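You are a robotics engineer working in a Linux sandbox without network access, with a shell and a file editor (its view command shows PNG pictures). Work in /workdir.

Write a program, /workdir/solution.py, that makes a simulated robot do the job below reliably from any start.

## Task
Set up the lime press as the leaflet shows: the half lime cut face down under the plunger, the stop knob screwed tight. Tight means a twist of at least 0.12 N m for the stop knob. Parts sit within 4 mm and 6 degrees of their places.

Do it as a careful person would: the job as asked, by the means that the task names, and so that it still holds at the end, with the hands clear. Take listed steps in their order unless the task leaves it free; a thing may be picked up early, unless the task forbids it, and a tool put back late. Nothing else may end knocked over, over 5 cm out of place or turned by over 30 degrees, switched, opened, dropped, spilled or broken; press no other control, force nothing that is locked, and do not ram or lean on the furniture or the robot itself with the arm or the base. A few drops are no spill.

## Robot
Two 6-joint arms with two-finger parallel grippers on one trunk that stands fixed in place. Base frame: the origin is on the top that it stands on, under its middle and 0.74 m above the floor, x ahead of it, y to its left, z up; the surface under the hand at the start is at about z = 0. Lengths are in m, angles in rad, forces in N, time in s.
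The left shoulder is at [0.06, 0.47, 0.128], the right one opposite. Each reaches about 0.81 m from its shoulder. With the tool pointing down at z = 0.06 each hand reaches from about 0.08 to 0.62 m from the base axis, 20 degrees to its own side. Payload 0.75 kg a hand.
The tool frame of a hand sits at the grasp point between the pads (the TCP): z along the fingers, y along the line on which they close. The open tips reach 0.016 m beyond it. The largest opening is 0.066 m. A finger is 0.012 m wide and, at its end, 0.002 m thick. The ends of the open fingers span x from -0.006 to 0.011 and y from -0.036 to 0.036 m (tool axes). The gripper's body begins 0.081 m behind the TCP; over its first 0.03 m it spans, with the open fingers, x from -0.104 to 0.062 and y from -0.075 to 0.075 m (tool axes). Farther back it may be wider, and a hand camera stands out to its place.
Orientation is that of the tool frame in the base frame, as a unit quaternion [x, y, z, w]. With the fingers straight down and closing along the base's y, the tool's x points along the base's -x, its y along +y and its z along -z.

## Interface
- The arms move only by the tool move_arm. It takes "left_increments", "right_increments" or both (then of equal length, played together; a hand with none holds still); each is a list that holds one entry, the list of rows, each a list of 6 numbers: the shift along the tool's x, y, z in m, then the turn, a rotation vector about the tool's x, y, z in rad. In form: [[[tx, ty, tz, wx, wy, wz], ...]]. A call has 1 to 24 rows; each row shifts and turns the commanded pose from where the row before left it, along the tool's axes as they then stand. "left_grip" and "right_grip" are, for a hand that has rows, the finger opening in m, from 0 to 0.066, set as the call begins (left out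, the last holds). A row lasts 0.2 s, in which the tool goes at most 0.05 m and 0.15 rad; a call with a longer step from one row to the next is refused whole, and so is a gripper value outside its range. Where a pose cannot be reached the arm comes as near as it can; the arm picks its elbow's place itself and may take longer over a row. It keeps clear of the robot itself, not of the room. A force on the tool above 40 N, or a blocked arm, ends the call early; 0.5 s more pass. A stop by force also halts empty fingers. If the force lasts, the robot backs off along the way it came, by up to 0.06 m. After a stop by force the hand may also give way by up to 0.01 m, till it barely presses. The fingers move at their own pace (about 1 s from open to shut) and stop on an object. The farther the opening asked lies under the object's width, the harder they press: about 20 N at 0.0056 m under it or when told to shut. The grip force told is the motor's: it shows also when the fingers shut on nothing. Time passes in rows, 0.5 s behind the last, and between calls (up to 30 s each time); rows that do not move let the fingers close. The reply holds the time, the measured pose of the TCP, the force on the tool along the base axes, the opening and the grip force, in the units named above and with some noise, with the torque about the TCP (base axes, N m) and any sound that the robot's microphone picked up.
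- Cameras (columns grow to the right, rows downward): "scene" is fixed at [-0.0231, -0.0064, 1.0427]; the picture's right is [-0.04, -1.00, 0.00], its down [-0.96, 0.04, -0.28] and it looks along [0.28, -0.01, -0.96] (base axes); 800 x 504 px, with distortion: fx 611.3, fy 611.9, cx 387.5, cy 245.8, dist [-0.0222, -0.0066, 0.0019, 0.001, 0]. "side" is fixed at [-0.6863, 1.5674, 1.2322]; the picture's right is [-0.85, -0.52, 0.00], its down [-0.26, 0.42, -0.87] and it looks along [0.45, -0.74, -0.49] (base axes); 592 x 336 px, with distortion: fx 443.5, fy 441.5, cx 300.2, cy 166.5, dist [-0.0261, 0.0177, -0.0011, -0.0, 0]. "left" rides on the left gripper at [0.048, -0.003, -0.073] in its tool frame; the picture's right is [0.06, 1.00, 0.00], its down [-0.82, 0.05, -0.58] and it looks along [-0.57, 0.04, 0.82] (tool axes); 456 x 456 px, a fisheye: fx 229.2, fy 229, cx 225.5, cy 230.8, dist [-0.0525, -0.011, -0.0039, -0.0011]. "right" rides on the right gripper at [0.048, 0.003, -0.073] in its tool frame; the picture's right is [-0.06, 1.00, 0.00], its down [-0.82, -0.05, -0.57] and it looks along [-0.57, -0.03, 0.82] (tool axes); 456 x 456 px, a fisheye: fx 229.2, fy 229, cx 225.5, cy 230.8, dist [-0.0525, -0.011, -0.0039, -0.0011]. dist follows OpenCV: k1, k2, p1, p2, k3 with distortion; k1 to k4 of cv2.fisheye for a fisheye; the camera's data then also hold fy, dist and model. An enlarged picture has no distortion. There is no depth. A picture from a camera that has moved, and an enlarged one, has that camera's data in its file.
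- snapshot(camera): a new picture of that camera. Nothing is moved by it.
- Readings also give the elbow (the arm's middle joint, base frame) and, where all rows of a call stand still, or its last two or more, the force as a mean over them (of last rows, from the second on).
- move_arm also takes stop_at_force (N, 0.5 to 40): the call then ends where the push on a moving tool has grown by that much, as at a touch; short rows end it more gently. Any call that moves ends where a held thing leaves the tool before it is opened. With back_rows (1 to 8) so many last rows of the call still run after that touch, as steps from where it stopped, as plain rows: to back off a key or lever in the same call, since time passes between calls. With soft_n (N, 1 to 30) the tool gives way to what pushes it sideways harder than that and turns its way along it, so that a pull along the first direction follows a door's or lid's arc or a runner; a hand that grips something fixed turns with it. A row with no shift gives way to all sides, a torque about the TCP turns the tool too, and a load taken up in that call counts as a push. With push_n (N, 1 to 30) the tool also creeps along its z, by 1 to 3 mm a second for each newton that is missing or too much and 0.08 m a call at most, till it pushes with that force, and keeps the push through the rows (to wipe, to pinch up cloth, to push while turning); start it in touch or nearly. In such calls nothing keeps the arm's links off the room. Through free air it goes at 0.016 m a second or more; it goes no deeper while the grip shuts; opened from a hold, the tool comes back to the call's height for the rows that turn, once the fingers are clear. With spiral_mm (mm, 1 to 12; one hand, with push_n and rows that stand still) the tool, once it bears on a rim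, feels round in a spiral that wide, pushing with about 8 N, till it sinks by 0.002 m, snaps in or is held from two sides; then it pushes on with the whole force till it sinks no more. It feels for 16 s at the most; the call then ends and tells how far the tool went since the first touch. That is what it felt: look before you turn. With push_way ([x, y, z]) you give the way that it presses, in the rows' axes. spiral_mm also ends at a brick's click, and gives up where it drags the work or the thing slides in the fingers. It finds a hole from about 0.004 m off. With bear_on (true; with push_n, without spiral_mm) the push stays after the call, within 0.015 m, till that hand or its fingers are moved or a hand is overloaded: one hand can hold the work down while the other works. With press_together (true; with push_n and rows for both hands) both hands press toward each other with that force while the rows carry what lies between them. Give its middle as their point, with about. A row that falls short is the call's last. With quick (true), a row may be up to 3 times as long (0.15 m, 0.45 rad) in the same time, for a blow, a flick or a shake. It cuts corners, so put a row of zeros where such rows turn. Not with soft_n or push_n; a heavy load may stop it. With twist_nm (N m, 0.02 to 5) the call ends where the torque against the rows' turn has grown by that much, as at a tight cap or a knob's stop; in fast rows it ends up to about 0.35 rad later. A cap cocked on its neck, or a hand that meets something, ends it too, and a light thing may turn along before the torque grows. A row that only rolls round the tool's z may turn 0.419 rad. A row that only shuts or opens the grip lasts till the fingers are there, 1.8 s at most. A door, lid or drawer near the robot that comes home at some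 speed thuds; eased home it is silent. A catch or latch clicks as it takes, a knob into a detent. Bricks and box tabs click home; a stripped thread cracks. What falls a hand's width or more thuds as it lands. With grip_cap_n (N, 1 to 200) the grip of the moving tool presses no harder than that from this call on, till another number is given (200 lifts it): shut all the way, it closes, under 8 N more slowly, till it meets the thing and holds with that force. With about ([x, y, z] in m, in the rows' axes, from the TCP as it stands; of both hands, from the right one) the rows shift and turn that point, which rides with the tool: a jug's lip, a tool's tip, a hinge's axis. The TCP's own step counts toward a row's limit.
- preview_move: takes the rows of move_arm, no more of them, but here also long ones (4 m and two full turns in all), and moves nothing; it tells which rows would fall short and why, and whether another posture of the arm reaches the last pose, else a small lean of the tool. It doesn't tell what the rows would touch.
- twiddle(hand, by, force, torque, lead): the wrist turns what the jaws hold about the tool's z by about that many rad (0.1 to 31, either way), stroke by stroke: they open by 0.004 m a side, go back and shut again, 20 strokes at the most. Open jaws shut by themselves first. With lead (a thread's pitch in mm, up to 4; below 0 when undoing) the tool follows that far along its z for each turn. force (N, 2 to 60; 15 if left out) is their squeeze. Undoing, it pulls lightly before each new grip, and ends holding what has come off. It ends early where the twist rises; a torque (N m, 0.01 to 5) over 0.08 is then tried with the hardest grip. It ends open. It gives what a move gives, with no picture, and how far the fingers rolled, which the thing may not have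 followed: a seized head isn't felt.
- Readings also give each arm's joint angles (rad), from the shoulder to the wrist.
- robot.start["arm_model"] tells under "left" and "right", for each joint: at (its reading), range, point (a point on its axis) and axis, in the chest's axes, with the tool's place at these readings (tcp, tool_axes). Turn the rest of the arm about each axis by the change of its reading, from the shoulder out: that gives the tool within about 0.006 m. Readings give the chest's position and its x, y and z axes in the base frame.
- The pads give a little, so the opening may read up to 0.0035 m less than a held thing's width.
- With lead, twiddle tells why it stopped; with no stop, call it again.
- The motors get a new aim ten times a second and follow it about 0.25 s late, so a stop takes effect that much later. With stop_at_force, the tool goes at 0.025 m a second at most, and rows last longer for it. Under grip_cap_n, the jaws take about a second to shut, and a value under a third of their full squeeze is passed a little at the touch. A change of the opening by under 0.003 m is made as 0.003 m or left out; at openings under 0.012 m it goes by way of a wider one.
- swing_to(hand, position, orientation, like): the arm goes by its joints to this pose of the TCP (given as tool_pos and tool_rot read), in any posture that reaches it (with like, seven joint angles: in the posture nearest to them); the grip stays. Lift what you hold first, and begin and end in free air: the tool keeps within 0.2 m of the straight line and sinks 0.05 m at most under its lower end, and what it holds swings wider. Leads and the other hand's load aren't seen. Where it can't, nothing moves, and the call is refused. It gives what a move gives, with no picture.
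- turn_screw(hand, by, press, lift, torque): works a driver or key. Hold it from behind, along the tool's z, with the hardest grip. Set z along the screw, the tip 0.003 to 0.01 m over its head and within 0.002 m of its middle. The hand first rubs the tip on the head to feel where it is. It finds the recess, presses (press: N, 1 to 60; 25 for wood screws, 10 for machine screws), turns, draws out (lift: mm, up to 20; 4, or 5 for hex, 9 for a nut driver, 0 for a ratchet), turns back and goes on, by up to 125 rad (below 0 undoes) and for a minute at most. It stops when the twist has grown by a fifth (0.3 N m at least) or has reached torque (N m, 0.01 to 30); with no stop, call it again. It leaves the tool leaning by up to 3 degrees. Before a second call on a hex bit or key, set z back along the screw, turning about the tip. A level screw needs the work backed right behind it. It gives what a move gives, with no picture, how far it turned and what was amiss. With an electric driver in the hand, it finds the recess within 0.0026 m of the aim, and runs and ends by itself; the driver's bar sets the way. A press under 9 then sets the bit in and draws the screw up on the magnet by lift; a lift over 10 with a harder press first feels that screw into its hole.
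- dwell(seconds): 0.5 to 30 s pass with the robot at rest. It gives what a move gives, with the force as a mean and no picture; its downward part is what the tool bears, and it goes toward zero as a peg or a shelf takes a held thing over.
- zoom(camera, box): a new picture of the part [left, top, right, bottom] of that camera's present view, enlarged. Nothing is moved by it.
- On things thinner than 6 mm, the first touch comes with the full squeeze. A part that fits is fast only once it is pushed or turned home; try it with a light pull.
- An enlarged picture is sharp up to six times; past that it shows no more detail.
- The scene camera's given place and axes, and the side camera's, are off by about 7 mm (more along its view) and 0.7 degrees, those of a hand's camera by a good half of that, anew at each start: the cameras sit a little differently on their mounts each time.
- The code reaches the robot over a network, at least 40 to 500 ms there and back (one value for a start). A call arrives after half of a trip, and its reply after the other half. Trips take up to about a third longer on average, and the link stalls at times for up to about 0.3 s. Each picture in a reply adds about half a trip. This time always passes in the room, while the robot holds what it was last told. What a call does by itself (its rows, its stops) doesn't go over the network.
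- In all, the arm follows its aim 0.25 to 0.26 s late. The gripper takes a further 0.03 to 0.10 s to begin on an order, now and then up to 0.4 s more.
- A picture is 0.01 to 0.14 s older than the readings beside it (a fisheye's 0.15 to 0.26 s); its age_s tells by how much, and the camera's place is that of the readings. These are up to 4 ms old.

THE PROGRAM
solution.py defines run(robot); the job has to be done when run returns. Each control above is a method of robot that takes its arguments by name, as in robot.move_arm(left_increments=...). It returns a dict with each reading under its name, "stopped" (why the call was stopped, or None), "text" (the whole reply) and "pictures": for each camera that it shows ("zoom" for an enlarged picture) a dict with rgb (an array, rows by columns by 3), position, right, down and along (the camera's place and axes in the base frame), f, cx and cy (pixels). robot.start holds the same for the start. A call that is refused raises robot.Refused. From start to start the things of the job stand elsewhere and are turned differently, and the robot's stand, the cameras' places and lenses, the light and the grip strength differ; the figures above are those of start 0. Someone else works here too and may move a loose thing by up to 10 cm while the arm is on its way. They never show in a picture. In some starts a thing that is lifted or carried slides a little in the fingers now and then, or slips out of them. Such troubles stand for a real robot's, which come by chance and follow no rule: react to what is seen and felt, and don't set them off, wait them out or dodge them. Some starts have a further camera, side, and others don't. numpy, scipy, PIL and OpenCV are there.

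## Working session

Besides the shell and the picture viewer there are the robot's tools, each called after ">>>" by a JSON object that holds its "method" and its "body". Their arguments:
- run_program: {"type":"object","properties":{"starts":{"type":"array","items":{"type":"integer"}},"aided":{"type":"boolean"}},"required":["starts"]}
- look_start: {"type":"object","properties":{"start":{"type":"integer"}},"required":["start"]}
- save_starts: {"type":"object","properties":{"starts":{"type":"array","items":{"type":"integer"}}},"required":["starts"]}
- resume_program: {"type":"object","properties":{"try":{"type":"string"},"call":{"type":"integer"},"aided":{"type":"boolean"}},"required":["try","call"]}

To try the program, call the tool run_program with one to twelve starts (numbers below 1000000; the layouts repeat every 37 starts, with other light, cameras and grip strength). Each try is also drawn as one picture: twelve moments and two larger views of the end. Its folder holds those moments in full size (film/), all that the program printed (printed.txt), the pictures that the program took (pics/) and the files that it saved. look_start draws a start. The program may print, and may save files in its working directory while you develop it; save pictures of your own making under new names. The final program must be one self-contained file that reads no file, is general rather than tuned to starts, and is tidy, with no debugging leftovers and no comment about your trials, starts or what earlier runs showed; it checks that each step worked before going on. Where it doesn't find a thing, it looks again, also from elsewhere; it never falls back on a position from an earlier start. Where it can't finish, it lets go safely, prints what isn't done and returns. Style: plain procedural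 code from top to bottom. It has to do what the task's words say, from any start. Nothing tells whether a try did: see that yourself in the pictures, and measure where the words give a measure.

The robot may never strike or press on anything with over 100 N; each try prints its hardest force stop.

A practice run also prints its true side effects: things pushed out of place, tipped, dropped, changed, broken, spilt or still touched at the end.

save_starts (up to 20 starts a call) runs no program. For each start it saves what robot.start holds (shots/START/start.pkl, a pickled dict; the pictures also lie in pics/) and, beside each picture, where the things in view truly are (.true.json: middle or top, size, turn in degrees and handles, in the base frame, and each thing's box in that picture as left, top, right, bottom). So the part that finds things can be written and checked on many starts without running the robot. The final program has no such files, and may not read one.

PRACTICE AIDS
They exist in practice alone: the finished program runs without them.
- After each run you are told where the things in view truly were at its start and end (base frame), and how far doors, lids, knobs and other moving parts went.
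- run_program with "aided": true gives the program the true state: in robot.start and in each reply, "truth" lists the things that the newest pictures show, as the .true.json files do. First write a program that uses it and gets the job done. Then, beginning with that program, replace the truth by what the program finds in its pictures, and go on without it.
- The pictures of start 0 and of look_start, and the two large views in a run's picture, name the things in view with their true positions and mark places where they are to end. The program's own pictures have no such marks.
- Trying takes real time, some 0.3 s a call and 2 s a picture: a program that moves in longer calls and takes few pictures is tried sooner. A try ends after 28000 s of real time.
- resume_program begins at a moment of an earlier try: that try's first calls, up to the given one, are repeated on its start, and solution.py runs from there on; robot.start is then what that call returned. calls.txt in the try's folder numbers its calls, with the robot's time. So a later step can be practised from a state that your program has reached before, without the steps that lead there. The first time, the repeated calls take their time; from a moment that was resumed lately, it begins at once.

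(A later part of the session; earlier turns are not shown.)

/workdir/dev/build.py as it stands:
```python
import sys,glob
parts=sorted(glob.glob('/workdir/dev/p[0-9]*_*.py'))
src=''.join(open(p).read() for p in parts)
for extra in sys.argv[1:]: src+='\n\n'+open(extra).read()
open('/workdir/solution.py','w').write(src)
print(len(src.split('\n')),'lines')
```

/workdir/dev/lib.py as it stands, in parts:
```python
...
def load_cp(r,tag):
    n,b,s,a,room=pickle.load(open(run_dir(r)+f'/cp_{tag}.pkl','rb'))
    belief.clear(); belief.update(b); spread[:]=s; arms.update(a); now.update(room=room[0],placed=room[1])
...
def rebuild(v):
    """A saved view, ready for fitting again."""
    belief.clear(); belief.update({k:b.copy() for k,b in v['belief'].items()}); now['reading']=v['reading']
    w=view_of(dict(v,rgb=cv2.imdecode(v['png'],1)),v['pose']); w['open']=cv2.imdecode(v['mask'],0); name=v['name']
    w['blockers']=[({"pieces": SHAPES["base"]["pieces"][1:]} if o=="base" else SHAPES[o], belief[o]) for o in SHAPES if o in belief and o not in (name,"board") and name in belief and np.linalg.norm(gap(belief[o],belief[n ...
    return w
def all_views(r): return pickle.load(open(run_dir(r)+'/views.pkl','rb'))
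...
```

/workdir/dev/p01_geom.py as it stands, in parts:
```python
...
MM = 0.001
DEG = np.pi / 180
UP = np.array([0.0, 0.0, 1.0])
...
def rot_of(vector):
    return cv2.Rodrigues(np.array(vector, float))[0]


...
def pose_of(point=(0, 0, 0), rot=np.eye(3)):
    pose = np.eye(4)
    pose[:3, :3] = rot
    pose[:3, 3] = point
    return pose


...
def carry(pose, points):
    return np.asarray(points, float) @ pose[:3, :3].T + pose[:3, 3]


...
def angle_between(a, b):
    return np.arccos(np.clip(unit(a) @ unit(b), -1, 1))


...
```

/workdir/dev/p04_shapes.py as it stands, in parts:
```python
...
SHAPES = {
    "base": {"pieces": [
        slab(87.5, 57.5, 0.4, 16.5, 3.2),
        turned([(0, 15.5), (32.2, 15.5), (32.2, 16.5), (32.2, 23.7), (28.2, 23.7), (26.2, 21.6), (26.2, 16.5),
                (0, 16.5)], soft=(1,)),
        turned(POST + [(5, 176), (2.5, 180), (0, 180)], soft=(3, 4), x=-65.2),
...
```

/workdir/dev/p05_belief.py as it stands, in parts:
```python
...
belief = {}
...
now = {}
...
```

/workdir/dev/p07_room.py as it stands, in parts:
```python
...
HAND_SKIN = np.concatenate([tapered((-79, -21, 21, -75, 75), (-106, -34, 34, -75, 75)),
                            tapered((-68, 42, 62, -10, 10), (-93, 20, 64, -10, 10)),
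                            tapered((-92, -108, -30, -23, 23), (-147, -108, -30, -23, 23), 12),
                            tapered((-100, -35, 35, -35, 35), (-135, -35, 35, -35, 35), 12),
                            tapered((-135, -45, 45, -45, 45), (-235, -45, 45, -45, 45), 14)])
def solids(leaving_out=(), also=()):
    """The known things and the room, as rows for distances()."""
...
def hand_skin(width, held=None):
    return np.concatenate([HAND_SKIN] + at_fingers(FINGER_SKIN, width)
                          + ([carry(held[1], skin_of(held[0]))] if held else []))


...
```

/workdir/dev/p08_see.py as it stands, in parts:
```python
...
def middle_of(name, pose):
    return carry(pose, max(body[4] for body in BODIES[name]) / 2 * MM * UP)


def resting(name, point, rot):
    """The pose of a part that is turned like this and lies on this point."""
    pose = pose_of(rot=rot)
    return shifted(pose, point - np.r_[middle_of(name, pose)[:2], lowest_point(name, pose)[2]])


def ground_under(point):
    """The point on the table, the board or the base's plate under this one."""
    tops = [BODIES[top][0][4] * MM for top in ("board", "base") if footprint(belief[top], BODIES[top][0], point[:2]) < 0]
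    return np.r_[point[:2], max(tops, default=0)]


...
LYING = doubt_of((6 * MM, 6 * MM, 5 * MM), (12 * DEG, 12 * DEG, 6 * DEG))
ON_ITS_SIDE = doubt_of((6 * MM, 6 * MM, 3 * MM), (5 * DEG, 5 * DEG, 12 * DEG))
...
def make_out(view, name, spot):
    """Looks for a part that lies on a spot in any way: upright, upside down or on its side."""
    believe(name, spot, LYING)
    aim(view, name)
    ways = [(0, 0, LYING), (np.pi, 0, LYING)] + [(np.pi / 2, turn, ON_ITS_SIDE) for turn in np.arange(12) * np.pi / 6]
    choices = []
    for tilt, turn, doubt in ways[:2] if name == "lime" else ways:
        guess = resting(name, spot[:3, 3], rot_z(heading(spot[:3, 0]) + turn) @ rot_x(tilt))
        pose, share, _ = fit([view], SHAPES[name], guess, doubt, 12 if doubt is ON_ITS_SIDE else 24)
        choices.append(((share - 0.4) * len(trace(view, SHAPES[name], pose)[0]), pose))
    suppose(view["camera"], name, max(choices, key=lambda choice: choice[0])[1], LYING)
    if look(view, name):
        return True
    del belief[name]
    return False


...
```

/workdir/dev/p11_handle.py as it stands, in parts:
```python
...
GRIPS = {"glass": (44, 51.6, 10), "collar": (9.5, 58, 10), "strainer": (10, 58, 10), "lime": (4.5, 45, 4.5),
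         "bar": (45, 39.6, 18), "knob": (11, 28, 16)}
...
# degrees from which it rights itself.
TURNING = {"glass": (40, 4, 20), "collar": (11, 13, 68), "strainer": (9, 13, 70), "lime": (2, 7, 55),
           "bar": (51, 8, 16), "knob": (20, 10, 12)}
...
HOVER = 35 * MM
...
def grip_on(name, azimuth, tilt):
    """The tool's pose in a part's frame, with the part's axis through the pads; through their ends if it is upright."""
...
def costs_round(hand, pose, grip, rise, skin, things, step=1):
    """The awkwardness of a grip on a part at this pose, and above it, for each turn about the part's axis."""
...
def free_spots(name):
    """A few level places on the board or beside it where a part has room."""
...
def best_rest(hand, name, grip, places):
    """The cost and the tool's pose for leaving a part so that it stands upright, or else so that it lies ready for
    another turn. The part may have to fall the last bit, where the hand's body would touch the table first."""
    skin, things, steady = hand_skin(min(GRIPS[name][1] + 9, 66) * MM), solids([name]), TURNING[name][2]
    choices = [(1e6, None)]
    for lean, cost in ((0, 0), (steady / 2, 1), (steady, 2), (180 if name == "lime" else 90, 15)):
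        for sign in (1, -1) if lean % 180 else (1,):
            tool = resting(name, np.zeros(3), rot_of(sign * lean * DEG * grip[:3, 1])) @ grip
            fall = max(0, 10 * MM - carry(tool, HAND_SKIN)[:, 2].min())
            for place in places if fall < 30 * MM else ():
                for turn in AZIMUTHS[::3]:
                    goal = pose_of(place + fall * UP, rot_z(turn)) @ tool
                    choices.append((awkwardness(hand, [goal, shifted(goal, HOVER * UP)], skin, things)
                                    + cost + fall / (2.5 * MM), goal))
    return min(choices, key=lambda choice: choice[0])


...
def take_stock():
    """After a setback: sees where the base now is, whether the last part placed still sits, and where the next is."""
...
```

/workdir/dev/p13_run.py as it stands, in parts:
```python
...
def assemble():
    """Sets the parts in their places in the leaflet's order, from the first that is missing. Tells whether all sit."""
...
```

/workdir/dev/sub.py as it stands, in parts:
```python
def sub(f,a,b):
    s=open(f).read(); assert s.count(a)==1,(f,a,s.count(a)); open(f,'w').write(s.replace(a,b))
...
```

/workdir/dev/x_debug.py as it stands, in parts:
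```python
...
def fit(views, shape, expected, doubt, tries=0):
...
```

```bash
cd /workdir/dev && cat x_debug.py y_drop.py L D resume.py lib.py show.py
```

```text
import pickle, time as _time, traceback
np.set_printoptions(precision=1, suppress=True, linewidth=200)
DBG = {"n": 0, "truth": {}, "log": [], "views": [], "depth": 0}
def say(*a):
    DBG["log"].append("%6.1f " % now["reading"]["time"] + " ".join(str(x) for x in a))
def _truth(name):
    t = DBG["truth"].get(name)
    return None if t is None else np.array(t["centre"])
class Spy:
    def __init__(self, robot):
        self.robot, self.start, self.Refused = robot, robot.start, robot.Refused
    def __getattr__(self, call):
        def go(**kw):
            DBG["n"] += 1
            try:
                r = getattr(self.robot, call)(**kw)
            except self.Refused as e:
                say("REFUSED", call, e); raise
            for t in r.get("truth") or []: DBG["truth"][t["name"].split()[-1]] = t
            if r.get("stopped"): say("STOPPED", call, r["stopped"])
            for k in r:
                if "out of reach" in k: say("STOPPED short", k[:5], r[k][-110:])
            if call in ("twiddle",) or "sound" in r: say("TEXT", call, {k: v for k, v in r.items() if k not in now["reading"] or k == "sound"}, r["text"][:300])
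            return r
        return go
_fit = fit
def fit(views, shape, expected, doubt, tries=0):
    pose, share, info = _fit(views, shape, expected, doubt, tries)
    name = next((n for n, s in SHAPES.items() if s is shape), "other")
    v = views[0]
    if "camera" in v and not DBG["depth"]:
        g = gap(pose, expected); k = len(DBG["views"])
        tr = _truth(name); extra = ""
        if tr is not None:
            t = DBG["truth"][name]
            extra = "| vs truth %s tilt %.1f/%.1f" % ((carry(pose, [0, 0, t["size"][2] / 2]) - tr) / MM, angle_between(pose[:3, 2], UP) / DEG, t["tilt"])
        px = trace(v, shape, pose)[0]
        say("#%d c%d fit %s %s share %.2f n %d step %s %s" % (k, DBG["n"], v["camera"], name, share, len(px), g[:3] / MM, g[3:] / DEG), extra)
        if "png" not in v: v["png"] = cv2.imencode(".png", v["rgb"])[1]; v["mask"] = cv2.imencode(".png", v["open"])[1]
        DBG["views"].append(dict({a: b for a, b in v.items() if a not in ("tones", "open", "rgb", "blockers")}, name=name, expected=expected, doubt=doubt,
            found=pose, share=share, px=px, tries=tries, belief={n: b.copy() for n, b in belief.items()}, truth=dict(DBG["truth"]),
            held={h: a.get("held") for h, a in arms.items()}, tool={h: true_tool(h) for h in arms}, reading={a: b for a, b in now["reading"].items() if a not in ("pictures", "truth")}))
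    return pose, share, info
_make_out = make_out
def make_out(view, name, spot):
    global look
    _look = look
    def look(*a):
        DBG["depth"] = 0
        return _look(*a)
    DBG["depth"] = 1
    try:
        return _make_out(view, name, spot)
    finally:
        look = _look; DBG["depth"] = 0
_send = send
def send(hand, commands, **options):
    rec = dict(hand=hand, c0=arms[hand]["command"].copy(), q0=joints(hand), commands=np.array(commands), trim=arms[hand]["trim"].copy(), options=options, held=arms[hand]["held"] and arms[hand]["held"][0], n=DBG["n"])
    r = _send(hand, commands, **options)
    rec.update(q1=joints(hand), raw=now["reading"][hand + "_joint angles"], rot=now["reading"][hand + "_tool_rot"], pos=now["reading"][hand + "_tool_pos"], W=np.r_[now["reading"][hand + "_force"], now["reading"][hand + "_ft_torque"]], ok=r, aim=DBG.pop("aim", None))
    DBG.setdefault("moves", []).append(rec)
    return r
_follow = follow
def follow(hand, path, touching=False, **options):
    DBG["aim"] = (np.array(path), touching)
    return _follow(hand, path, touching, **options)
def _wrap(fname):
    f = globals()[fname]
    def g(*a, **k):
        t0 = _time.process_time(); r = f(*a, **k)
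        words = [x for x in a if isinstance(x, str)]
        extra = ""
        if fname in ("settle", "glide", "travel"):
            m = gap(a[1], true_tool(a[0])); extra = "miss %s %s at %s F %s" % (m[:3] / MM, m[3:] / DEG, true_tool(a[0])[:3, 3] / MM, now["reading"][a[0] + "_force"])
        if fname == "set_fingers": extra = "%.1f -> %.1f F %.1f" % (a[1] / MM, opening(a[0]) / MM, now["reading"][a[0] + "_gripper_force"])
        if fname in ("study", "make_out") and r:
            n = words[0]; extra = "tilt %.0f / %s" % (angle_between(belief[n][:3, 2], UP) / DEG, DBG["truth"].get(n, {}).get("tilt"))
        if fname == "lower": extra = "miss %s at %s" % (gap(a[1], true_tool(a[0]))[:3] / MM, true_tool(a[0])[:3, 3] / MM)
        if fname == "best_grip" and r[1] is not None: extra = "cost %.2f tilt %.0f az %.0f" % (r[0], angle_between(r[1][:3, 2], -UP) / DEG, heading((belief[a[1]] @ r[1])[:3, 1]) / DEG - 90)
        if fname == "look_at_held" and r:
            G = inverse(arms[a[1]]["held"][1]); extra = "tip in part %s tilt %.1f roll %.1f" % (carry(G, [0, 0, 0.015]) / MM, angle_between(G[:3, 2], -UP) / DEG, np.arcsin(G[2, 1]) / DEG)
        if fname == "calibrate": extra = "offsets %s" % (belief[a[0]] / DEG)
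        if fname == "is_seated": extra = "miss %s tilt %.1f" % ((belief[a[0]][:3, 3] - seat_of(a[0])[:3, 3]) / MM, angle_between(belief[a[0]][:3, 2], UP) / DEG)
        if fname in ("wring", "twist"): extra = "%.3f q5 %.2f lag %.3f tool %s" % (r, joints(a[0])[5], arms[a[0]]["command"][5] - joints(a[0])[5], true_tool(a[0])[:3, 3] / MM)
        if fname == "screwing_plan": extra = "%s %.0f" % (r[0], r[1] / DEG)
        if fname == "grip_knob": extra = "bottom %.1f base %s %.1f" % (belief["knob"][2, 3] / MM, belief["base"][:2, 3] / MM, heading(belief["base"][:3, 0]) / DEG)
        say("c%d" % DBG["n"], fname, *words, r if isinstance(r, (bool, np.bool_)) else "", extra, "(%.0fs)" % (_time.process_time() - t0) if _time.process_time() - t0 > 3 else "")
        return r
    globals()[fname] = g
for _f in "settle glide travel set_fingers best_grip look_at_held calibrate is_seated pick bring find face_threaded_post set_in_place take_stock start_on_thread see_in_place grip_knob wring twist screwing_plan put_down tighten anchor let_go study relocate make_out best_rest_ lower".split():
    if _f in globals(): _wrap(_f)
_job = globals().get("job") or run
def run(robot):
    try:
        _job(Spy(robot))
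    except Exception:
        print(traceback.format_exc()[-400:]); say(traceback.format_exc())
    open("debug.txt", "w").write("\n".join(DBG["log"]) + "\n")
    pickle.dump(DBG["views"], open("views.pkl", "wb")); pickle.dump(DBG.get("moves"), open("moves.pkl", "wb"))
def checkpoint(tag):
    k = DBG.setdefault("tags", {}); k[tag] = k.get(tag, 0) + 1; tag += str(k[tag]) if k[tag] > 1 else ""
    pickle.dump((DBG["n"] + DBG.get("base", 0), belief, spread, arms, (now["room"], now["placed"])), open("cp_%s.pkl" % tag, "wb"))
    say("CHECKPOINT", tag, DBG["n"] + DBG.get("base", 0))
def restore(robot, blob):
    import base64
    n, b, s, a, room = pickle.loads(base64.b64decode(blob))
    belief.update(b); spread[:] = s; arms.update(a); DBG["base"] = n
    now.update(robot=robot, reading=robot.start if "time" in robot.start else robot.dwell(seconds=0.5), room=room[0], placed=room[1])
SETBACKS = 30
_bring, _dropped = bring, set()
DROP = ["glass", "collar", "strainer", "lime", "bar", "knob"]
def bring(hand, name):
    if name in _dropped or name not in DROP:
        return _bring(hand, name)
    _dropped.add(name)
    dice = np.random.default_rng(int(abs(belief["base"][0, 3]) * 1e6))
    grip = inverse(arms[hand]["held"][1]); skin = hand_skin(0.066); things = solids()
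    for k in range(3000):
        places = free_spots(name) if k == 0 else places
        lean = dice.choice([-1, 1]) * dice.uniform(*{"glass": (50, 80), "bar": (40, 70), "knob": (30, 130)}.get(name, (100, 130))) * DEG
        goal = pose_of(places[dice.integers(len(places))] + dice.uniform(0.003, 0.03 + k * 2e-5) * UP, rot_z(dice.uniform(0, 6.28))) @ resting(name, np.zeros(3), rot_of(lean * grip[:3, 1])) @ grip
        if awkwardness(hand, [goal, shifted(goal, HOVER * UP)], skin, things) < 2: break
    else:
        return _bring(hand, name)
    say("DROPPING", name, "False lean", lean / DEG, goal[:3, 3] / MM)
    if travel(hand, shifted(goal, HOVER * UP)): glide(hand, goal)
    set_fingers(hand, 0.066)
    return None
def tighten():
    return True
#!/bin/bash
# L run [from_time to_time [all]]
f=$(ls -d /workdir/runs/$1 /workdir/runs/$1* 2>/dev/null | head -1)/debug.txt
if [ -z "$2" ]; then grep -E "STOPPED|REFUSED|TEXT|CHECKPOINT|False|is_seated.*True|screwing_plan|wring|Error" $f | grep -vE " settle |is_seated.*False.*miss \[ *-?[0-9]{2,}" | sed -e 's/(the readings are.*//; s/; the commanded.*//; s/ right / /' | cut -c1-130
else awk -v a=$2 -v b=$3 '$1+0>=a && $1+0<=b' $f | { if [ -z "$4" ]; then grep -vE " glide | twist | fit right board"; else grep -E "$4"; fi; } | sed -e 's/(the readings are.*//; s/; the commanded.*//; s/ right / /; s/  */ /g; s/\[ /[/g' | cut -c1-170; fi
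#!/bin/bash
f=$(ls -d /workdir/runs/$1 | head -1)/debug.txt
grep -E "DROPPING|STOPPED|REFUSED|Error| study | pick | lower |is_seated.*True|best_grip.*tilt ([5-9].|1..) |best_grip [a-z]+ [a-z]+ +$| find False|travel False" $f | awk -v a=${2:-0} -v b=${3:-99999} '$1+0>=a && $1+0<=b' | sed -e 's/ right / /; s/  */ /g; s/\[ /[/g; s/ c[0-9]* / /; s/([0-9]*s)//; s/miss.*at/at/' | cut -c1-90
"""resume.py RUN TAG BODY.py : builds a solution that restores a checkpoint and runs BODY's later(robot)"""
import sys,glob,base64,pickle,os
f=(glob.glob(f'/workdir/runs/{sys.argv[1]}/cp_{sys.argv[2]}.pkl')+glob.glob(f'/workdir/runs/{sys.argv[1]}*/cp_{sys.argv[2]}.pkl'))[0]
raw=open(f,'rb').read()
open('/tmp/r.py','w').write(open(sys.argv[3]).read()+'\ndef job(robot):\n    restore(robot, %r)\n    later(robot)\n'%base64.b64encode(raw))
os.system('python3 /workdir/dev/build.py /tmp/r.py /workdir/dev/x_debug.py'); print('try',f.split('/')[-2],'call',pickle.loads(raw)[0])
import glob
exec(''.join(open(p).read() for p in sorted(glob.glob('/workdir/dev/p[0-9]*_*.py'))))
from ut import *
np.set_printoptions(precision=1,suppress=True,linewidth=220)
def run_dir(r): return (glob.glob(f'/workdir/runs/{r}')+glob.glob(f'/workdir/runs/{r}*'))[0]
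def load_cp(r,tag):
    n,b,s,a,room=pickle.load(open(run_dir(r)+f'/cp_{tag}.pkl','rb'))
    belief.clear(); belief.update(b); spread[:]=s; arms.update(a); now.update(room=room[0],placed=room[1])
def load_view(r,k):
    v=pickle.load(open(run_dir(r)+'/views.pkl','rb'))[k]
    belief.clear(); belief.update(v['belief']); now['reading']=v['reading']
    for h in v['held']: arms[h]['held']=v['held'][h]
    return v
def names_of(leaving_out=()):
    held=[a['held'][0] for a in arms.values() if a['held']]
    return [n+str(i) for n in BODIES for i,b in enumerate(BODIES[n]) if n in belief and n not in leaving_out and n not in held]+['table','foot','foot2','trunk','s1','s2','s3','s4','wall','leaflet','x']
def audit(hand,path,width,every=1):
    skin=hand_skin(width,arms[hand]['held']); things=solids(); N=names_of()
    for q in path[::every]:
        c=clearances(hand,q,skin,things); k=np.argmin(c); t=true_tool(hand,q)
        elbow,wrist,_,_=links_at(hand,q+belief[hand]); pts=np.concatenate([carry(t,skin),np.linspace(wrist,elbow,10)])
        j=np.argmin(distances(things,pts)[k])
        print(t[:3,3]/MM,'q',q.round(2).tolist(),N[k],'%.1f'%(c[k]/MM),skin[j]/MM if j<len(skin) else 'arm')
def rebuild(v):
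    """A saved view, ready for fitting again."""
    belief.clear(); belief.update({k:b.copy() for k,b in v['belief'].items()}); now['reading']=v['reading']
    w=view_of(dict(v,rgb=cv2.imdecode(v['png'],1)),v['pose']); w['open']=cv2.imdecode(v['mask'],0); name=v['name']
    w['blockers']=[({"pieces": SHAPES["base"]["pieces"][1:]} if o=="base" else SHAPES[o], belief[o]) for o in SHAPES if o in belief and o not in (name,"board") and name in belief and np.linalg.norm(gap(belief[o],belief[name])[:3])<0.28]
    return w
def all_views(r): return pickle.load(open(run_dir(r)+'/views.pkl','rb'))
def tile(w,shape,pose,size=380):
    px=trace(w,shape,pose)[0]; im=w['rgb']
    if len(px): c=(px.min(0)+px.max(0))/2; h=max(np.ptp(px,axis=0).max()*0.7,40)
    else: c=np.array(im.shape[1::-1])/2; h=max(im.shape)/2
    s=size/(2*h); M=np.array([[s,0,size/2-s*c[0]],[0,s,size/2-s*c[1]]]); out=cv2.warpAffine(im,M,(size,size),flags=cv2.INTER_CUBIC)
    for p in px: cv2.circle(out,tuple(np.round((M@[*p,1])*8).astype(int)),6,(255,0,0),-1,cv2.LINE_AA,3)
    return out
import sys
from ut import *
def views(run): return pickle.load(open((glob.glob(f'/workdir/runs/{run}/views.pkl')+glob.glob(f'/workdir/runs/{run}*/views.pkl'))[0],'rb'))
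def tile(v,size=380,crop=True):
    im=cv2.imdecode(v['png'],1); px=v['px']
    if crop and len(px):
        c=(px.min(0)+px.max(0))/2; h=max(np.ptp(px,axis=0).max()*0.7,40)
    else: c=np.array(im.shape[1::-1])/2; h=max(im.shape)/2
    s=size/(2*h); M=np.array([[s,0,size/2-s*c[0]],[0,s,size/2-s*c[1]]])
    out=cv2.warpAffine(im,M,(size,size),flags=cv2.INTER_CUBIC)
    for p in px: cv2.circle(out,tuple(np.round((M@[*p,1])*8).astype(int)),6,(255,0,0),-1,cv2.LINE_AA,3)
    return out
if __name__=='__main__':
    ims=[];lab=[]; crop='-f' not in sys.argv
    for a in sys.argv[1:]:
        if a=='-f': continue
        if '_' in a: V=views(a); continue
        v=V[int(a)]; ims.append(tile(v,crop=crop)); lab.append('#%s %s %.2f'%(a,v['name'],v['share']))
    sheet(ims,4,'a',lab)
```

```bash
cd /workdir/dev && ./L 032_start16 1100 1160 | head -60; ls /workdir/runs | tail -12; ls /workdir/runs/032_start12
```

```text
1105.1 c404 travel True miss [1. -1.2 1.6] [0.1 -0.1 -0.3] at [270.8 -97.1 239.3] F [-2.6, -4.1, -1.4] 
1105.1 #196 c405 fit base share 0.85 n 205 step [-0.4 -0.2 -0.5] [-0. -0. -0.] | vs truth [-4.5 0.4 -1. ] tilt 0.0/0.0
1105.1 #197 c405 fit bar share 0.81 n 171 step [0.8 -0.5 -0. ] [0.2 -0.4 0.1] | vs truth [-3.9 0.8 0.1] tilt 0.4/0.0
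1105.1 c405 see_in_place bar True 
1105.1 c405 is_seated bar True miss [0.7 -0.4 -0.1] tilt 0.4 
1105.1 #198 c406 fit base share 0.83 n 208 step [-0.2 -0.1 -0.1] [-0. 0. 0.] | vs truth [-4.6 0.3 -0.6] tilt 0.0/0.0
1112.5 c407 travel True miss [1.1 -0.8 0.6] [0. -0.1 0.2] at [298.9 -429.2 379.4] F [3.8, 1.3, 2.1] 
1113.4 c408 anchor 
1113.4 #199 c410 fit scene knob share 0.69 n 158 step [1.2 -0.1 -1.7] [0.8 3.5 0.1] | vs truth [-4.8 -2.4 1. ] tilt 151.2/69.0
1113.4 c410 make_out knob True tilt 151 / 69 
1113.4 c410 find True 
1125.2 c412 travel True miss [-0.2 0.3 0.4] [0.5 0. 0. ] at [384.8 -368.2 123.3] F [0.1, -0.4, 3.8] 
1125.2 #200 c413 fit base share 0.00 n 0 step [0. 0. 0.] [0. 0. 0.] | vs truth [-4.6 0.3 -0.5] tilt 0.0/0.0
1125.2 #201 c414 fit knob share 0.61 n 134 step [0.2 0.5 -0.4] [-0.1 -0.2 -0.3] | vs truth [-13.7 3.9 2.6] tilt 85.5/69.0
1125.2 c414 make_out knob True tilt 85 / 69 
1125.2 c414 study knob True tilt 85 / 69 
1125.2 c414 relocate knob (5s)
1125.2 c414 take_stock (10s)
1125.2 CHECKPOINT knob2 414
1125.2 c414 is_seated knob False miss [144.7 -311.4 -155.6] tilt 85.3 
1128.5 c415 set_fingers 48.0 -> 47.8 F 0.0 
1128.5 c415 best_grip knob cost 1.31 tilt 45 az -218 (17s)
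1152.3 c417 travel True miss [0.4 0.3 1.6] [-0.2 -0.2 -0.2] at [405.2 -306.6 120.4] F [-9.0, -2.3, 0.1] 
1152.3 #203 c418 fit knob share 0.37 n 48 step [4. -2.8 -0.1] [-0.3 -0.8 -2.6] | vs truth [-9.9 1.7 0.9] tilt 84.5/69.0
1152.3 c418 pick knob False (18s)
1152.3 c418 set_in_place knob False (18s)
030_start2
030_start30
030_start5
031_start1
031_start11
031_start2
031_start30
031_start5
031_start9
032_start10
032_start12
032_start16
calls.txt
cp_collar.pkl
cp_collar2.pkl
cp_glass.pkl
cp_glass2.pkl
cp_glass3.pkl
cp_lime.pkl
cp_lime10.pkl
cp_lime11.pkl
cp_lime12.pkl
cp_lime13.pkl
cp_lime14.pkl
cp_lime15.pkl
cp_lime16.pkl
cp_lime17.pkl
cp_lime18.pkl
cp_lime19.pkl
cp_lime2.pkl
cp_lime20.pkl
cp_lime21.pkl
cp_lime22.pkl
cp_lime23.pkl
cp_lime24.pkl
cp_lime25.pkl
cp_lime26.pkl
cp_lime3.pkl
cp_lime4.pkl
cp_lime5.pkl
cp_lime6.pkl
cp_lime7.pkl
cp_lime8.pkl
cp_lime9.pkl
cp_strainer.pkl
cp_strainer2.pkl
debug.txt
film
film.png
moves.pkl
pics
printed.txt
solution.py
views.pkl
```

```bash
cd /workdir/dev && grep -E "fit right knob|make_out|pick knob" /workdir/runs/032_start16/debug.txt | awk '$1+0>1100' | sed -e 's/  */ /g' | cut -c1-150 | head -24; python3 show.py 032_start16 199 201 203
```

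```text
1113.4 c410 make_out knob True tilt 151 / 69 
1125.2 #201 c414 fit right knob share 0.61 n 134 step [ 0.2 0.5 -0.4] [-0.1 -0.2 -0.3] | vs truth [-13.7 3.9 2.6] tilt 85.5/69.0
1125.2 c414 make_out knob True tilt 85 / 69 
1152.3 #203 c418 fit right knob share 0.37 n 48 step [ 4. -2.8 -0.1] [-0.3 -0.8 -2.6] | vs truth [-9.9 1.7 0.9] tilt 84.5/69.0
1179.6 c429 make_out knob True tilt 154 / 69 
1191.2 #211 c433 fit right knob share 0.59 n 135 step [ 0.3 0.7 -0.6] [-0.1 -0.3 -0.3] | vs truth [-13.8 4.2 2.5] tilt 85.8/69.0
1191.2 c433 make_out knob True tilt 86 / 69 
1217.8 #213 c437 fit right knob share 0.40 n 49 step [ 2.3 -2.4 -0.3] [ 0.7 0.6 -1.1] | vs truth [-11.5 2.7 0.4] tilt 86.5/69.0
1245.2 c448 make_out knob True tilt 80 / 69 
1256.6 #221 c452 fit right knob share 0.60 n 139 step [-0. -0. -0.1] [-0.1 -0.1 0.1] | vs truth [-13.9 4. 2.6] tilt 86.0/69.0
1256.6 c452 make_out knob True tilt 86 / 69 
1283.5 #223 c456 fit right knob share 0.37 n 49 step [ 2.3 -1.9 -0.3] [ 0.6 0.5 -1.4] | vs truth [-11.6 3. 0.4] tilt 86.6/69.0
1311.1 c467 make_out knob True tilt 153 / 69 
1322.7 #231 c471 fit right knob share 0.61 n 134 step [ 0.1 0.2 -0.2] [-0.1 -0.2 -0.1] | vs truth [-13.8 3.6 3.5] tilt 85.5/69.0
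1322.7 c471 make_out knob True tilt 85 / 69 
1349.6 #233 c475 fit right knob share 0.40 n 48 step [ 4.2 -3.4 -0.1] [-0.5 -1. -2.9] | vs truth [-9.7 1.3 1.1] tilt 84.1/69.0
1377.0 c486 make_out knob True tilt 80 / 69 
1388.6 #241 c490 fit right knob share 0.61 n 137 step [-0.1 -0.2 0.1] [-0.1 -0.1 0.2] | vs truth [-14.5 3.1 3. ] tilt 86.6/69.0
1388.6 c490 make_out knob True tilt 87 / 69 
1415.6 #243 c494 fit right knob share 0.40 n 47 step [ 2.9 -1.4 -0.3] [ 0.8 0.8 -2. ] | vs truth [-11.7 2.7 0.3] tilt 87.5/69.0
1443.2 c505 make_out knob True tilt 154 / 69 
1454.7 #251 c509 fit right knob share 0.60 n 135 step [ 0.1 0.2 -0.2] [ 0. -0.1 -0.2] | vs truth [-14.2 3.3 3. ] tilt 86.2/69.0
1454.7 c509 make_out knob True tilt 86 / 69 
1481.4 #253 c513 fit right knob share 0.42 n 47 step [ 2.8 -2.4 -0.2] [ 0.8 0.8 -1.7] | vs truth [-11.4 2. 0.4] tilt 87.1/69.0
```

View /workdir/pics/a.png

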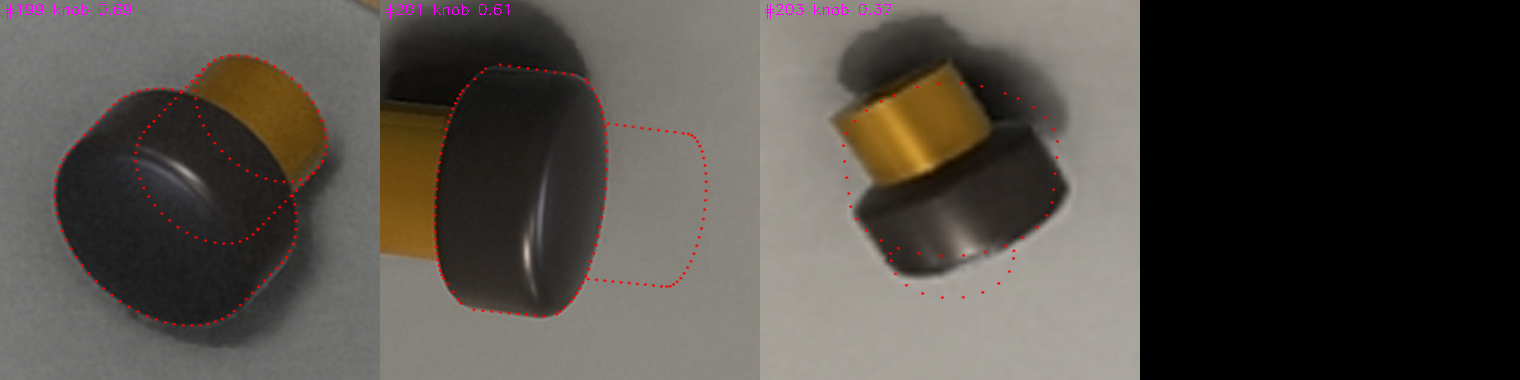

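```bash
cd /workdir/dev && cat sub.py h1.py && python3 - <<'E'
from sub import *
sub('p08_see.py','''    ways = [(0, 0, LYING), (np.pi, 0, LYING)] + [(np.pi / 2, turn, ON_ITS_SIDE) for turn in np.arange(12) * np.pi / 6]
    choices = []
    for tilt, turn, doubt in ways[:2] if name == "lime" else ways:
''','''    ways, choices = [(0, 0, LYING), (np.pi, 0, LYING)], []
    for tilt in {"lime": (), "knob": (69, 93)}.get(name, (90,)):
        ways += [(tilt * DEG, turn, ON_ITS_SIDE) for turn in np.arange(12) * np.pi / 6]
    for tilt, turn, doubt in ways:
''')
E
cat > h2.py <<'E'
from lib import *
import sys
r=sys.argv[1]; V=all_views(r); load_cp(r,sys.argv[2])
for k in map(int,sys.argv[3:]):
    v=V[k]; w=rebuild(v); name=v['name']
    spot=pose_of(ground_under(middle_of(name,v['found']))); 
    keep=w['pose'].copy()
    def aim(view,name): view['pose']=keep
    def look(view,name): return True
    make_out(w,name,spot)
    p,s,_=fit([w],SHAPES[name],belief[name],LYING)
    print(k,'tilt %.0f'%(angle_between(p[:3,2],UP)/DEG),'share %.2f'%s, (middle_of(name,p)-v['truth'][name]['centre'])/MM)
E
python3 h2.py 032_start16 knob2 199 201 211 221
```

```text
def sub(f,a,b):
    s=open(f).read(); assert s.count(a)==1,(f,a,s.count(a)); open(f,'w').write(s.replace(a,b))
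def between(f,a,b,new):
    s=open(f).read(); i=s.index(a); j=s.index(b,i) if b else len(s); open(f,'w').write(s[:i]+new+s[j:])
from lib import *
import sys,time
def lowest_point(name, pose):
    downhill = -unit(UP - pose[:3, 2] * pose[2, 2])
    return min((carry(pose, piece["at"] + z * UP) + r * downhill
                  for piece in SHAPES[name]["pieces"] for r, z in piece.get("corners", ())), key=lambda point: point[2])
def poses(name,mid,level):
    H=max(b[4] for b in BODIES[name])*MM; out=[]
    for t,h in [(0,0),(180,0)]+[(90,h) for h in range(0,360,30)]:
        R=rot_z(h*DEG)@rot_of([t*DEG,0,0]); p=pose_of(mid-R[:,2]*H/2,R)
        out.append(((t,h),shifted(p,(level-lowest_point(name,p)[2])*UP)))
    return out
ims=[];lab=[]
for run,name,t0 in (('029_start11','lime',437),('029_start2','knob',1093)):
    V=all_views(run); n=0
    for k,v in enumerate(V):
        if v['name']==name and v['reading']['time']>t0 and v['share']>0.3 and n<9:
            w=rebuild(v); tr=v['truth'][name]; mid=np.array(tr['centre'])+[-0.003,0.002,0]
            if np.linalg.norm(v['found'][:2,3]-mid[:2])>0.04: continue
            n+=1; t=time.time()
            res=[(fit([w],SHAPES[name],p,LYING if a[0]!=90 else doubt_of((6*MM,6*MM,2*MM),(4*DEG,4*DEG,12*DEG)),12),a) for a,p in poses(name,mid,0.01)]
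            b=max(res,key=lambda r:(r[0][1]-0.4)*len(trace(w,SHAPES[name],r[0][0])[0]))
            print(run,k,v['camera'],'zoom' if 'dist' not in v or v['dist'] is None else '','was %.2f'%v['share'],' '.join('%.2f'%r[0][1] for r in res),'best',b[1],'tilt %.0f'%(angle_between(b[0][0][:3,2],UP)/DEG),tr['tilt'],'%.1fs'%(time.time()-t))
            ims.append(tile(w,SHAPES[name],b[0][0],250)); lab.append('%d %.2f'%(k,b[0][1]))
sheet(ims,6,'a',lab)
199 tilt 68 share 0.91 [-3.9 -2.4 -1.4]
201 tilt 69 share 0.84 [-2.5  2.4 -1.9]
211 tilt 69 share 0.85 [-2.7  2.4 -1.7]
221 tilt 69 share 0.84 [-2.7  2.6 -1.9]
```

```bash
cd /workdir/dev && cat > h3.py <<'E'
from lib import *
import sys
r='032_start12'; load_cp(r,'lime3'); V=all_views(r); now['reading']=V[-1]['reading']
name='lime'; hand='right'
print(belief[name][:3,3]/MM, angle_between(belief[name][:3,2],UP)/DEG)
skin=hand_skin(min(GRIPS[name][1] + 20, 66) * MM); around=solids(); places=free_spots(name); print(np.array(places)/MM)
for tilt in np.arange(-165,166,5)*DEG:
    grip=grip_on(name,0,tilt); costs=costs_round(hand,belief[name],grip,HOVER,skin,around)
    if costs.min()<60:
        falls=[]
        for lean in (55,-55,60,-60,65,-65):
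            tool = resting(name, np.zeros(3), rot_of(lean * DEG * grip[:3, 1])) @ grip
            falls.append(max(0, 10 * MM - carry(tool, HAND_SKIN)[:, 2].min())/MM)
        print('%.0f cost %.1f'%(tilt/DEG,costs.min()),'falls',np.array(falls), 'rest %.1f'%best_rest(hand,name,grip,places)[0])
E
python3 h3.py
```

```text
[ 171.9 -190.2   25.4] 179.65890237052105
[[ 260. -350.   10.]
 [ 160. -260.    0.]
 [ 340. -320.   10.]
 [ 170. -190.    0.]
 [ 240. -280.   10.]]
-165 cost 0.6 falls [204.9 144.7 192.6 133.9 179.  122. ] rest 15.2
-160 cost 0.6 falls [214.6 134.8 204.  122.8 191.9 110. ] rest 15.3
-155 cost 0.6 falls [222.7 123.7 213.7 110.7 203.3  96.9] rest 15.3
-150 cost 0.6 falls [228.9 111.6 221.8  97.7 213.   87.9] rest 15.3
-145 cost 0.6 falls [233.4  98.6 228.   88.6 221.   78.1] rest 15.3
-140 cost 0.7 falls [236.   89.5 232.5  78.9 227.3  67.6] rest 15.3
-135 cost 0.7 falls [236.7  79.8 235.1  68.4 231.7  56.6] rest 15.3
-130 cost 0.8 falls [235.6  69.3 235.8  57.3 234.3  45. ] rest 15.3
-125 cost 0.8 falls [232.6  58.2 234.7  45.7 235.1  33. ] rest 15.3
-120 cost 1.4 falls [235.6  46.6 231.7  33.7 233.9  20.6] rest 16.5
-115 cost 5.2 falls [236.7  34.6 234.7  21.4 230.9   8. ] rest 19.7
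-110 cost 31.8 falls [236.   22.3 235.8   8.8 233.9   0. ] rest 11.1
125 cost 31.9 falls [ 23.2 232.6  14.2 234.7   5.1 235.1] rest 11.5
130 cost 2.5 falls [ 31.1 235.6  22.3 235.8  13.4 234.3] rest 17.6
135 cost 0.7 falls [ 38.6 236.7  30.2 235.1  21.6 231.7] rest 15.3
140 cost 0.7 falls [ 45.8 236.   37.7 232.5  29.4 227.3] rest 15.3
145 cost 0.7 falls [ 54.6 233.4  44.9 228.   37.  221. ] rest 15.3
150 cost 0.6 falls [ 63.1 228.9  53.7 221.8  44.2 213. ] rest 15.3
155 cost 0.6 falls [ 76.9 222.7  62.2 213.7  52.9 203.3] rest 15.3
160 cost 0.6 falls [ 96.7 214.6  76.  204.   61.4 191.9] rest 15.3
165 cost 0.6 falls [115.6 204.9  95.8 192.6  75.3 179. ] rest 15.3
```

```bash
cd /workdir/dev && python3 - <<'E'
from sub import *
sub('p11_handle.py','"lime": (2, 7, 55)','"lime": (2, 7, 59)')
sub('p11_handle.py','(180 if name == "lime" else 90, 15)','(180 if name == "lime" else 90, 25)')
E
cat > y.py <<'E'
def later(robot):
    for _ in range(4):
        if assemble(): break
        take_stock()
STACK_END = 1
def checkpoint_stop(tag): pass
_sip = set_in_place
def set_in_place(name):
    if name == "bar": raise RuntimeError("reached bar")
    return _sip(name)
E
python3 resume.py 032_start12 lime3 y.py; grep -E "CHECKPOINT knob" /workdir/runs/032_start16/debug.txt | head -3
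```

```text
1821 lines
try 032_start12 call 332
1037.1 CHECKPOINT knob 377
1125.2 CHECKPOINT knob2 414
1191.2 CHECKPOINT knob3 433
```

>>> {"method": "resume_program", "body": {"try": "032_start12", "call": 332, "aided": true}}

```text
start 12: the program ran to its end; ended at 1455 s after 168 calls; force stops 0; side effects: press sieve is still touched; picture: runs/033_start12/film.png
truly, at the start (base frame, m): lime press base middle [0.204, 0.045, 0.092], turned 134.0 degrees; juice glass middle [0.375, -0.038, 0.03], turned 157.0 degrees; drip collar middle [0.188, -0.228, 0.017], turned -72.0 degrees; pip strainer middle [0.196, -0.382, 0.019], turned 12.0 degrees; half lime middle [0.286, -0.164, 0.023], turned 121.0 degrees; plunger bar middle [0.432, -0.379, 0.038], turned 10.0 degrees; stop knob middle [0.31, -0.25, 0.024], turned 70.0 degrees; press board middle [0.305, -0.278, 0.005], turned -97.0 degrees
truly, at the end (base frame, m): lime press base middle [0.204, 0.045, 0.092], turned 134.0 degrees; juice glass middle [0.206, 0.045, 0.048], turned 154.0 degrees; drip collar middle [0.207, 0.045, 0.082], turned -48.0 degrees; pip strainer middle [0.176, -0.003, 0.205], turned 69.0 degrees; half lime middle [0.166, -0.001, 0.22], turned 151.0 degrees; plunger bar middle [0.433, -0.38, 0.038], turned 10.0 degrees; stop knob middle [0.31, -0.25, 0.024], turned 70.0 degrees; press board middle [0.305, -0.278, 0.005], turned -97.0 degrees; lime press leaflet middle [0.555, 0.078, 0.133], turned -89.0 degrees
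```

```bash
cd /workdir/dev && cat /workdir/runs/033_start12/printed.txt | tail -5; ./D 033_start12 | head -50
```

```text
 976.6 best_grip lime cost 14.34 tilt 130 az 36 
 993.3 best_grip lime cost 13.96 tilt 130 az -186 
1030.4 pick lime True 
1053.5 lower True at [227.8 -273.2 56.9] 
1085.1 is_seated strainer True miss [0.6 0.4 0.4] tilt 0.4 
1130.1 study lime True tilt 34 / 126 
1163.5 pick lime False 
1187.5 is_seated strainer True miss [0.5 0.5 0.4] tilt 0.4 
1210.9 study lime True tilt 180 / 180 
1214.6 best_grip lime cost 12.91 tilt 110 az -6 
1242.4 best_grip lime cost 11.76 tilt 110 az -6 
1273.8 pick lime True 
1296.6 lower True at [230. -271.2 46.9] 
1323.3 is_seated strainer True miss [0.6 0.4 0.4] tilt 0.4 
1346.1 study lime True tilt 3 / 0 
1380.2 pick lime True 
1410.3 lower True at [206.6 46. 117.4] 
```

View /workdir/runs/033_start12/film.png

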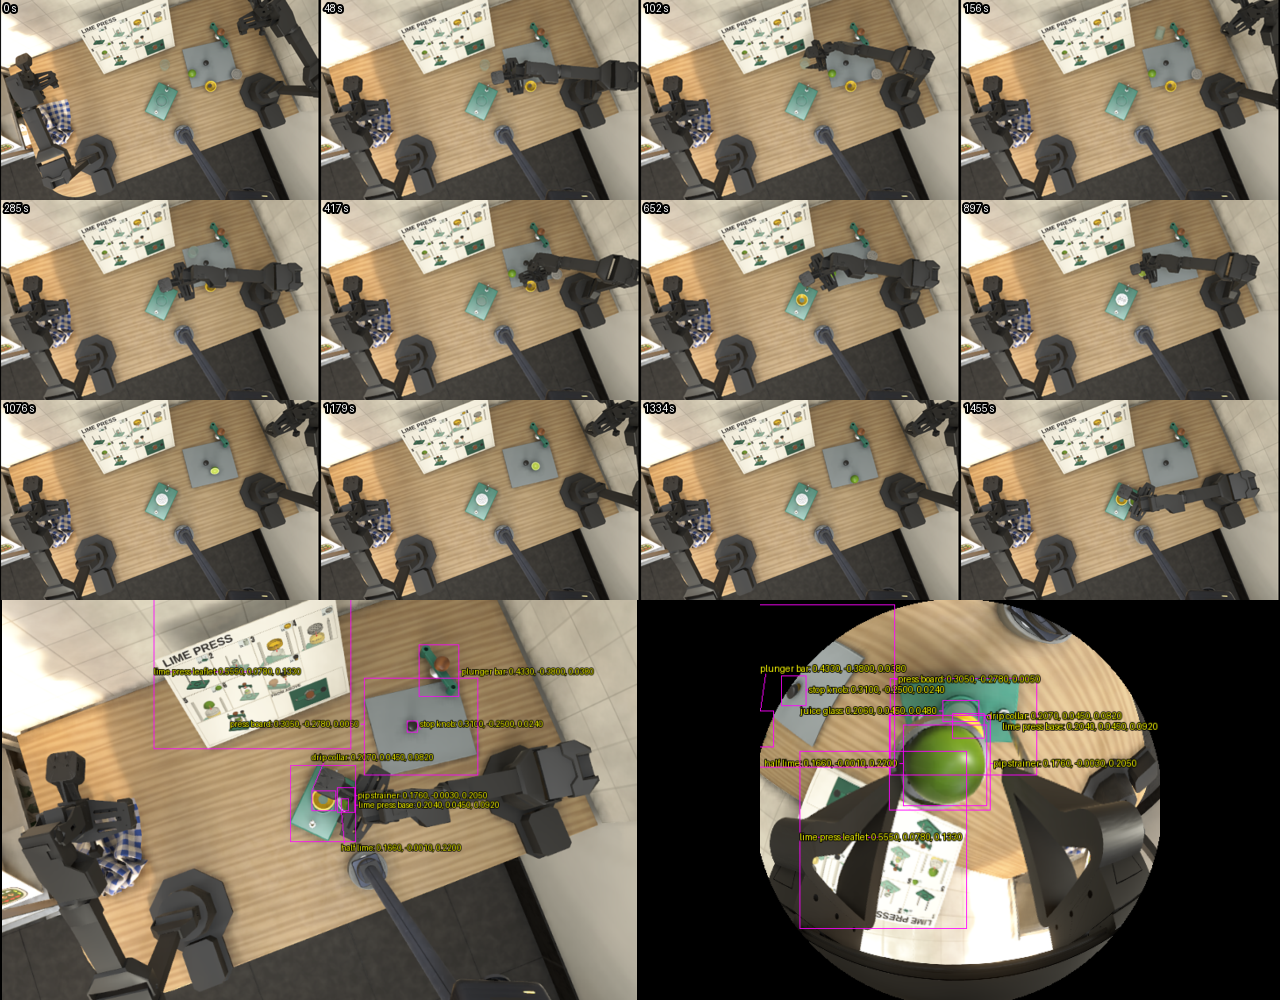

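```bash
cd /workdir/dev && ./L 033_start12 1346 1460 . | grep -v "fit board" | tail -48
```

```text
1392.3 #68 c145 fit lime share 0.54 n 109 step [0. -0.3 1.1] [0. 0.1 -0. ] | vs truth [1.4 0.3 1.6] tilt 0.4/0.0
1392.3 c145 look_at_held True tip in part [-0.4 0.1 1.1] tilt 0.2 roll 0.2 
1392.3 #69 c145 fit strainer share 0.83 n 244 step [-0.1 -0.4 0.3] [0.3 -0.2 -0. ] | vs truth [1. 0.3 0.2] tilt 0.1/0.0
1400.4 c147 settle True miss [-1.7 0.7 -2.7] [-0.2 0. 0.1] at [207.5 45. 130.3] F [4.5, 15.4, 2.8] 
1400.4 #70 c148 fit lime share 0.83 n 58 step [0.1 0.2 -0.7] [0. 0. 0.] | vs truth [2. 1. 0.9] tilt 0.2/0.0
1400.4 c148 look_at_held True tip in part [-0.4 -0.1 1.8] tilt 0.2 roll 0.2 
1400.4 #71 c148 fit base share 0.85 n 286 step [-0.1 0. 0.3] [0.2 -0. -0. ] | vs truth [1.4 1. -0.2] tilt 0.2/0.0
1400.4 #72 c148 fit collar share 0.95 n 40 step [-0. 0. -0.] [0.1 0.1 -0. ] | vs truth [2.1 1. -1. ] tilt 0.5/0.0
1400.4 #73 c148 fit strainer share 0.87 n 103 step [0.2 0.1 0.1] [0. 0. 0.] | vs truth [1.3 0.6 0.2] tilt 0.0/0.0
1400.4 #74 c149 fit lime share 0.53 n 109 step [-0.1 -0.1 0.6] [0. 0.1 -0. ] | vs truth [0.9 0.9 1.4] tilt 0.1/0.0
1400.4 #75 c149 fit lime share 0.53 n 109 step [-0.1 -0.1 0.7] [0. 0.1 -0. ] | vs truth [0.9 0.9 1.4] tilt 0.1/0.0
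1400.4 #76 c149 fit lime share 0.53 n 109 step [-0.1 -0.1 0.7] [0. 0.1 -0. ] | vs truth [0.9 0.9 1.4] tilt 0.1/0.0
1400.4 c149 look_at_held True tip in part [-0.4 0. 1.2] tilt 0.3 roll 0.2 
1400.4 #77 c149 fit strainer share 0.87 n 242 step [-0.3 -0. -0. ] [0.1 -0. 0. ] | vs truth [0.9 0.5 0.1] tilt 0.0/0.0
1405.7 c150 settle True miss [0.3 -1.1 -0.1] [0.1 0. -0. ] at [205.5 46.8 127.7] F [3.9, 13.5, 2.7] 
1405.7 #78 c151 fit lime share 0.83 n 56 step [0.1 0.1 -0.6] [0. 0. 0.] | vs truth [2. 0.7 0.4] tilt 0.1/0.0
1405.7 c151 look_at_held True tip in part [-0.5 -0.1 1.8] tilt 0.3 roll 0.2 
1405.7 #79 c151 fit base share 0.83 n 279 step [-0. 0.2 -0.1] [0.1 0. -0. ] | vs truth [1.5 1.2 -0.6] tilt 0.1/0.0
1405.7 #80 c151 fit collar share 0.92 n 39 step [0. 0.1 0. ] [0. 0.1 0. ] | vs truth [2.1 1. -1. ] tilt 0.4/0.0
1405.7 #81 c151 fit strainer share 0.85 n 107 step [0.1 0.2 0.1] [-0. 0. 0.] | vs truth [1.3 0.6 0.3] tilt 0.0/0.0
1405.7 #82 c152 fit lime share 0.53 n 111 step [-0.2 -0.1 0.6] [0. 0.1 -0. ] | vs truth [1.8 0.4 1. ] tilt 0.2/0.0
1405.7 #83 c152 fit lime share 0.53 n 111 step [-0.2 -0.1 0.6] [0. 0.1 -0. ] | vs truth [1.8 0.4 1. ] tilt 0.2/0.0
1405.7 #84 c152 fit lime share 0.53 n 111 step [-0.2 -0.1 0.6] [0. 0.1 -0. ] | vs truth [1.8 0.4 1. ] tilt 0.2/0.0
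1405.7 c152 look_at_held True tip in part [-0.3 0. 1.2] tilt 0.3 roll 0.2 
1405.7 #85 c152 fit strainer share 0.86 n 238 step [-0.1 0.1 -0.2] [0. 0. 0.] | vs truth [1.1 0.5 0.1] tilt 0.0/0.0
1405.7 c152 bring lime (6s)
1410.3 c153 glide True miss [-0.9 -0.3 4.2] [-0.1 -0.1 0. ] at [206.6 46. 117.4] F [5.3, 17.4, 1.2] 
1410.3 c153 lower True miss [-0.9 -0.3 -1.8] at [206.6 46. 117.4] 
1420.3 c156 set_fingers 54.0 -> 54.3 F 0.0 
1422.8 c157 glide True miss [-0.4 0.8 4.5] [0.2 -0.1 0.1] at [206.2 44.1 152.6] F [-3.8, -14.3, -4.6] 
1422.8 c157 let_go 
1422.8 #86 c158 fit base share 0.75 n 302 step [-0.2 0.2 0.1] [0.1 -0. -0. ] | vs truth [1.2 1.1 -0.4] tilt 0.1/0.0
1422.8 #87 c158 fit lime share 0.48 n 39 step [1.5 -0.3 -1.5] [0.1 0.1 0. ] | vs truth [-0.5 3.2 -25.6] tilt 0.1/20.0
1422.8 c158 see_in_place lime False 
1422.8 c158 set_in_place lime False (13s)
1437.9 c161 travel True miss [1. 0. -0.6] [-0.4 0.3 0. ] at [299. -430. 380.6] F [4.3, 1.9, 4.0] 
1439.0 c162 anchor 
1439.0 #88 c163 fit scene base share 0.77 n 187 step [0.8 2. 0. ] [-0. -0. -0.] | vs truth [2. 3.1 -0.5] tilt 0.0/0.0
1439.0 #89 c163 fit scene board share 0.96 n 100 step [0.2 -1.5 -0.1] [0. -0. -0.1] | vs truth [3.2 1.4 -0.2] tilt 0.0/0.0
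1448.2 c165 travel True miss [2.5 -0.5 2.2] [0.1 -0.1 -0.3] at [209.2 -11.3 238.9] F [-1.8, -6.3, -2.3] 
1448.2 #90 c166 fit base share 0.73 n 307 step [0.7 -1.7 0.1] [-0.1 -0.1 0.3] | vs truth [2.6 1.6 -0.4] tilt 0.2/0.0
1448.2 #91 c166 fit strainer share 0.30 n 112 step [0.2 0.5 0.7] [0.9 -0.7 -0. ] | vs truth [-7.9 55.1 -111.4] tilt 1.1/22.0
1448.2 c166 see_in_place strainer False 
1454.6 c167 travel True miss [-0.7 0. 3.1] [0.7 -0.2 -0.2] at [168.8 0.6 238.1] F [-1.8, -10.5, -4.9] 
1454.6 #92 c168 fit base share 0.70 n 277 step [-1.2 -1.3 0.1] [0. 0. -0.2] | vs truth [1.3 0.6 -0.4] tilt 0.0/0.0
1454.6 #93 c168 fit strainer share 0.33 n 103 step [0.1 0.3 -0.4] [0.8 0.3 -0. ] | vs truth [30.2 48.6 -111.6] tilt 0.9/23.0
1454.6 c168 see_in_place strainer False 
1454.6 c168 take_stock (5s)
```

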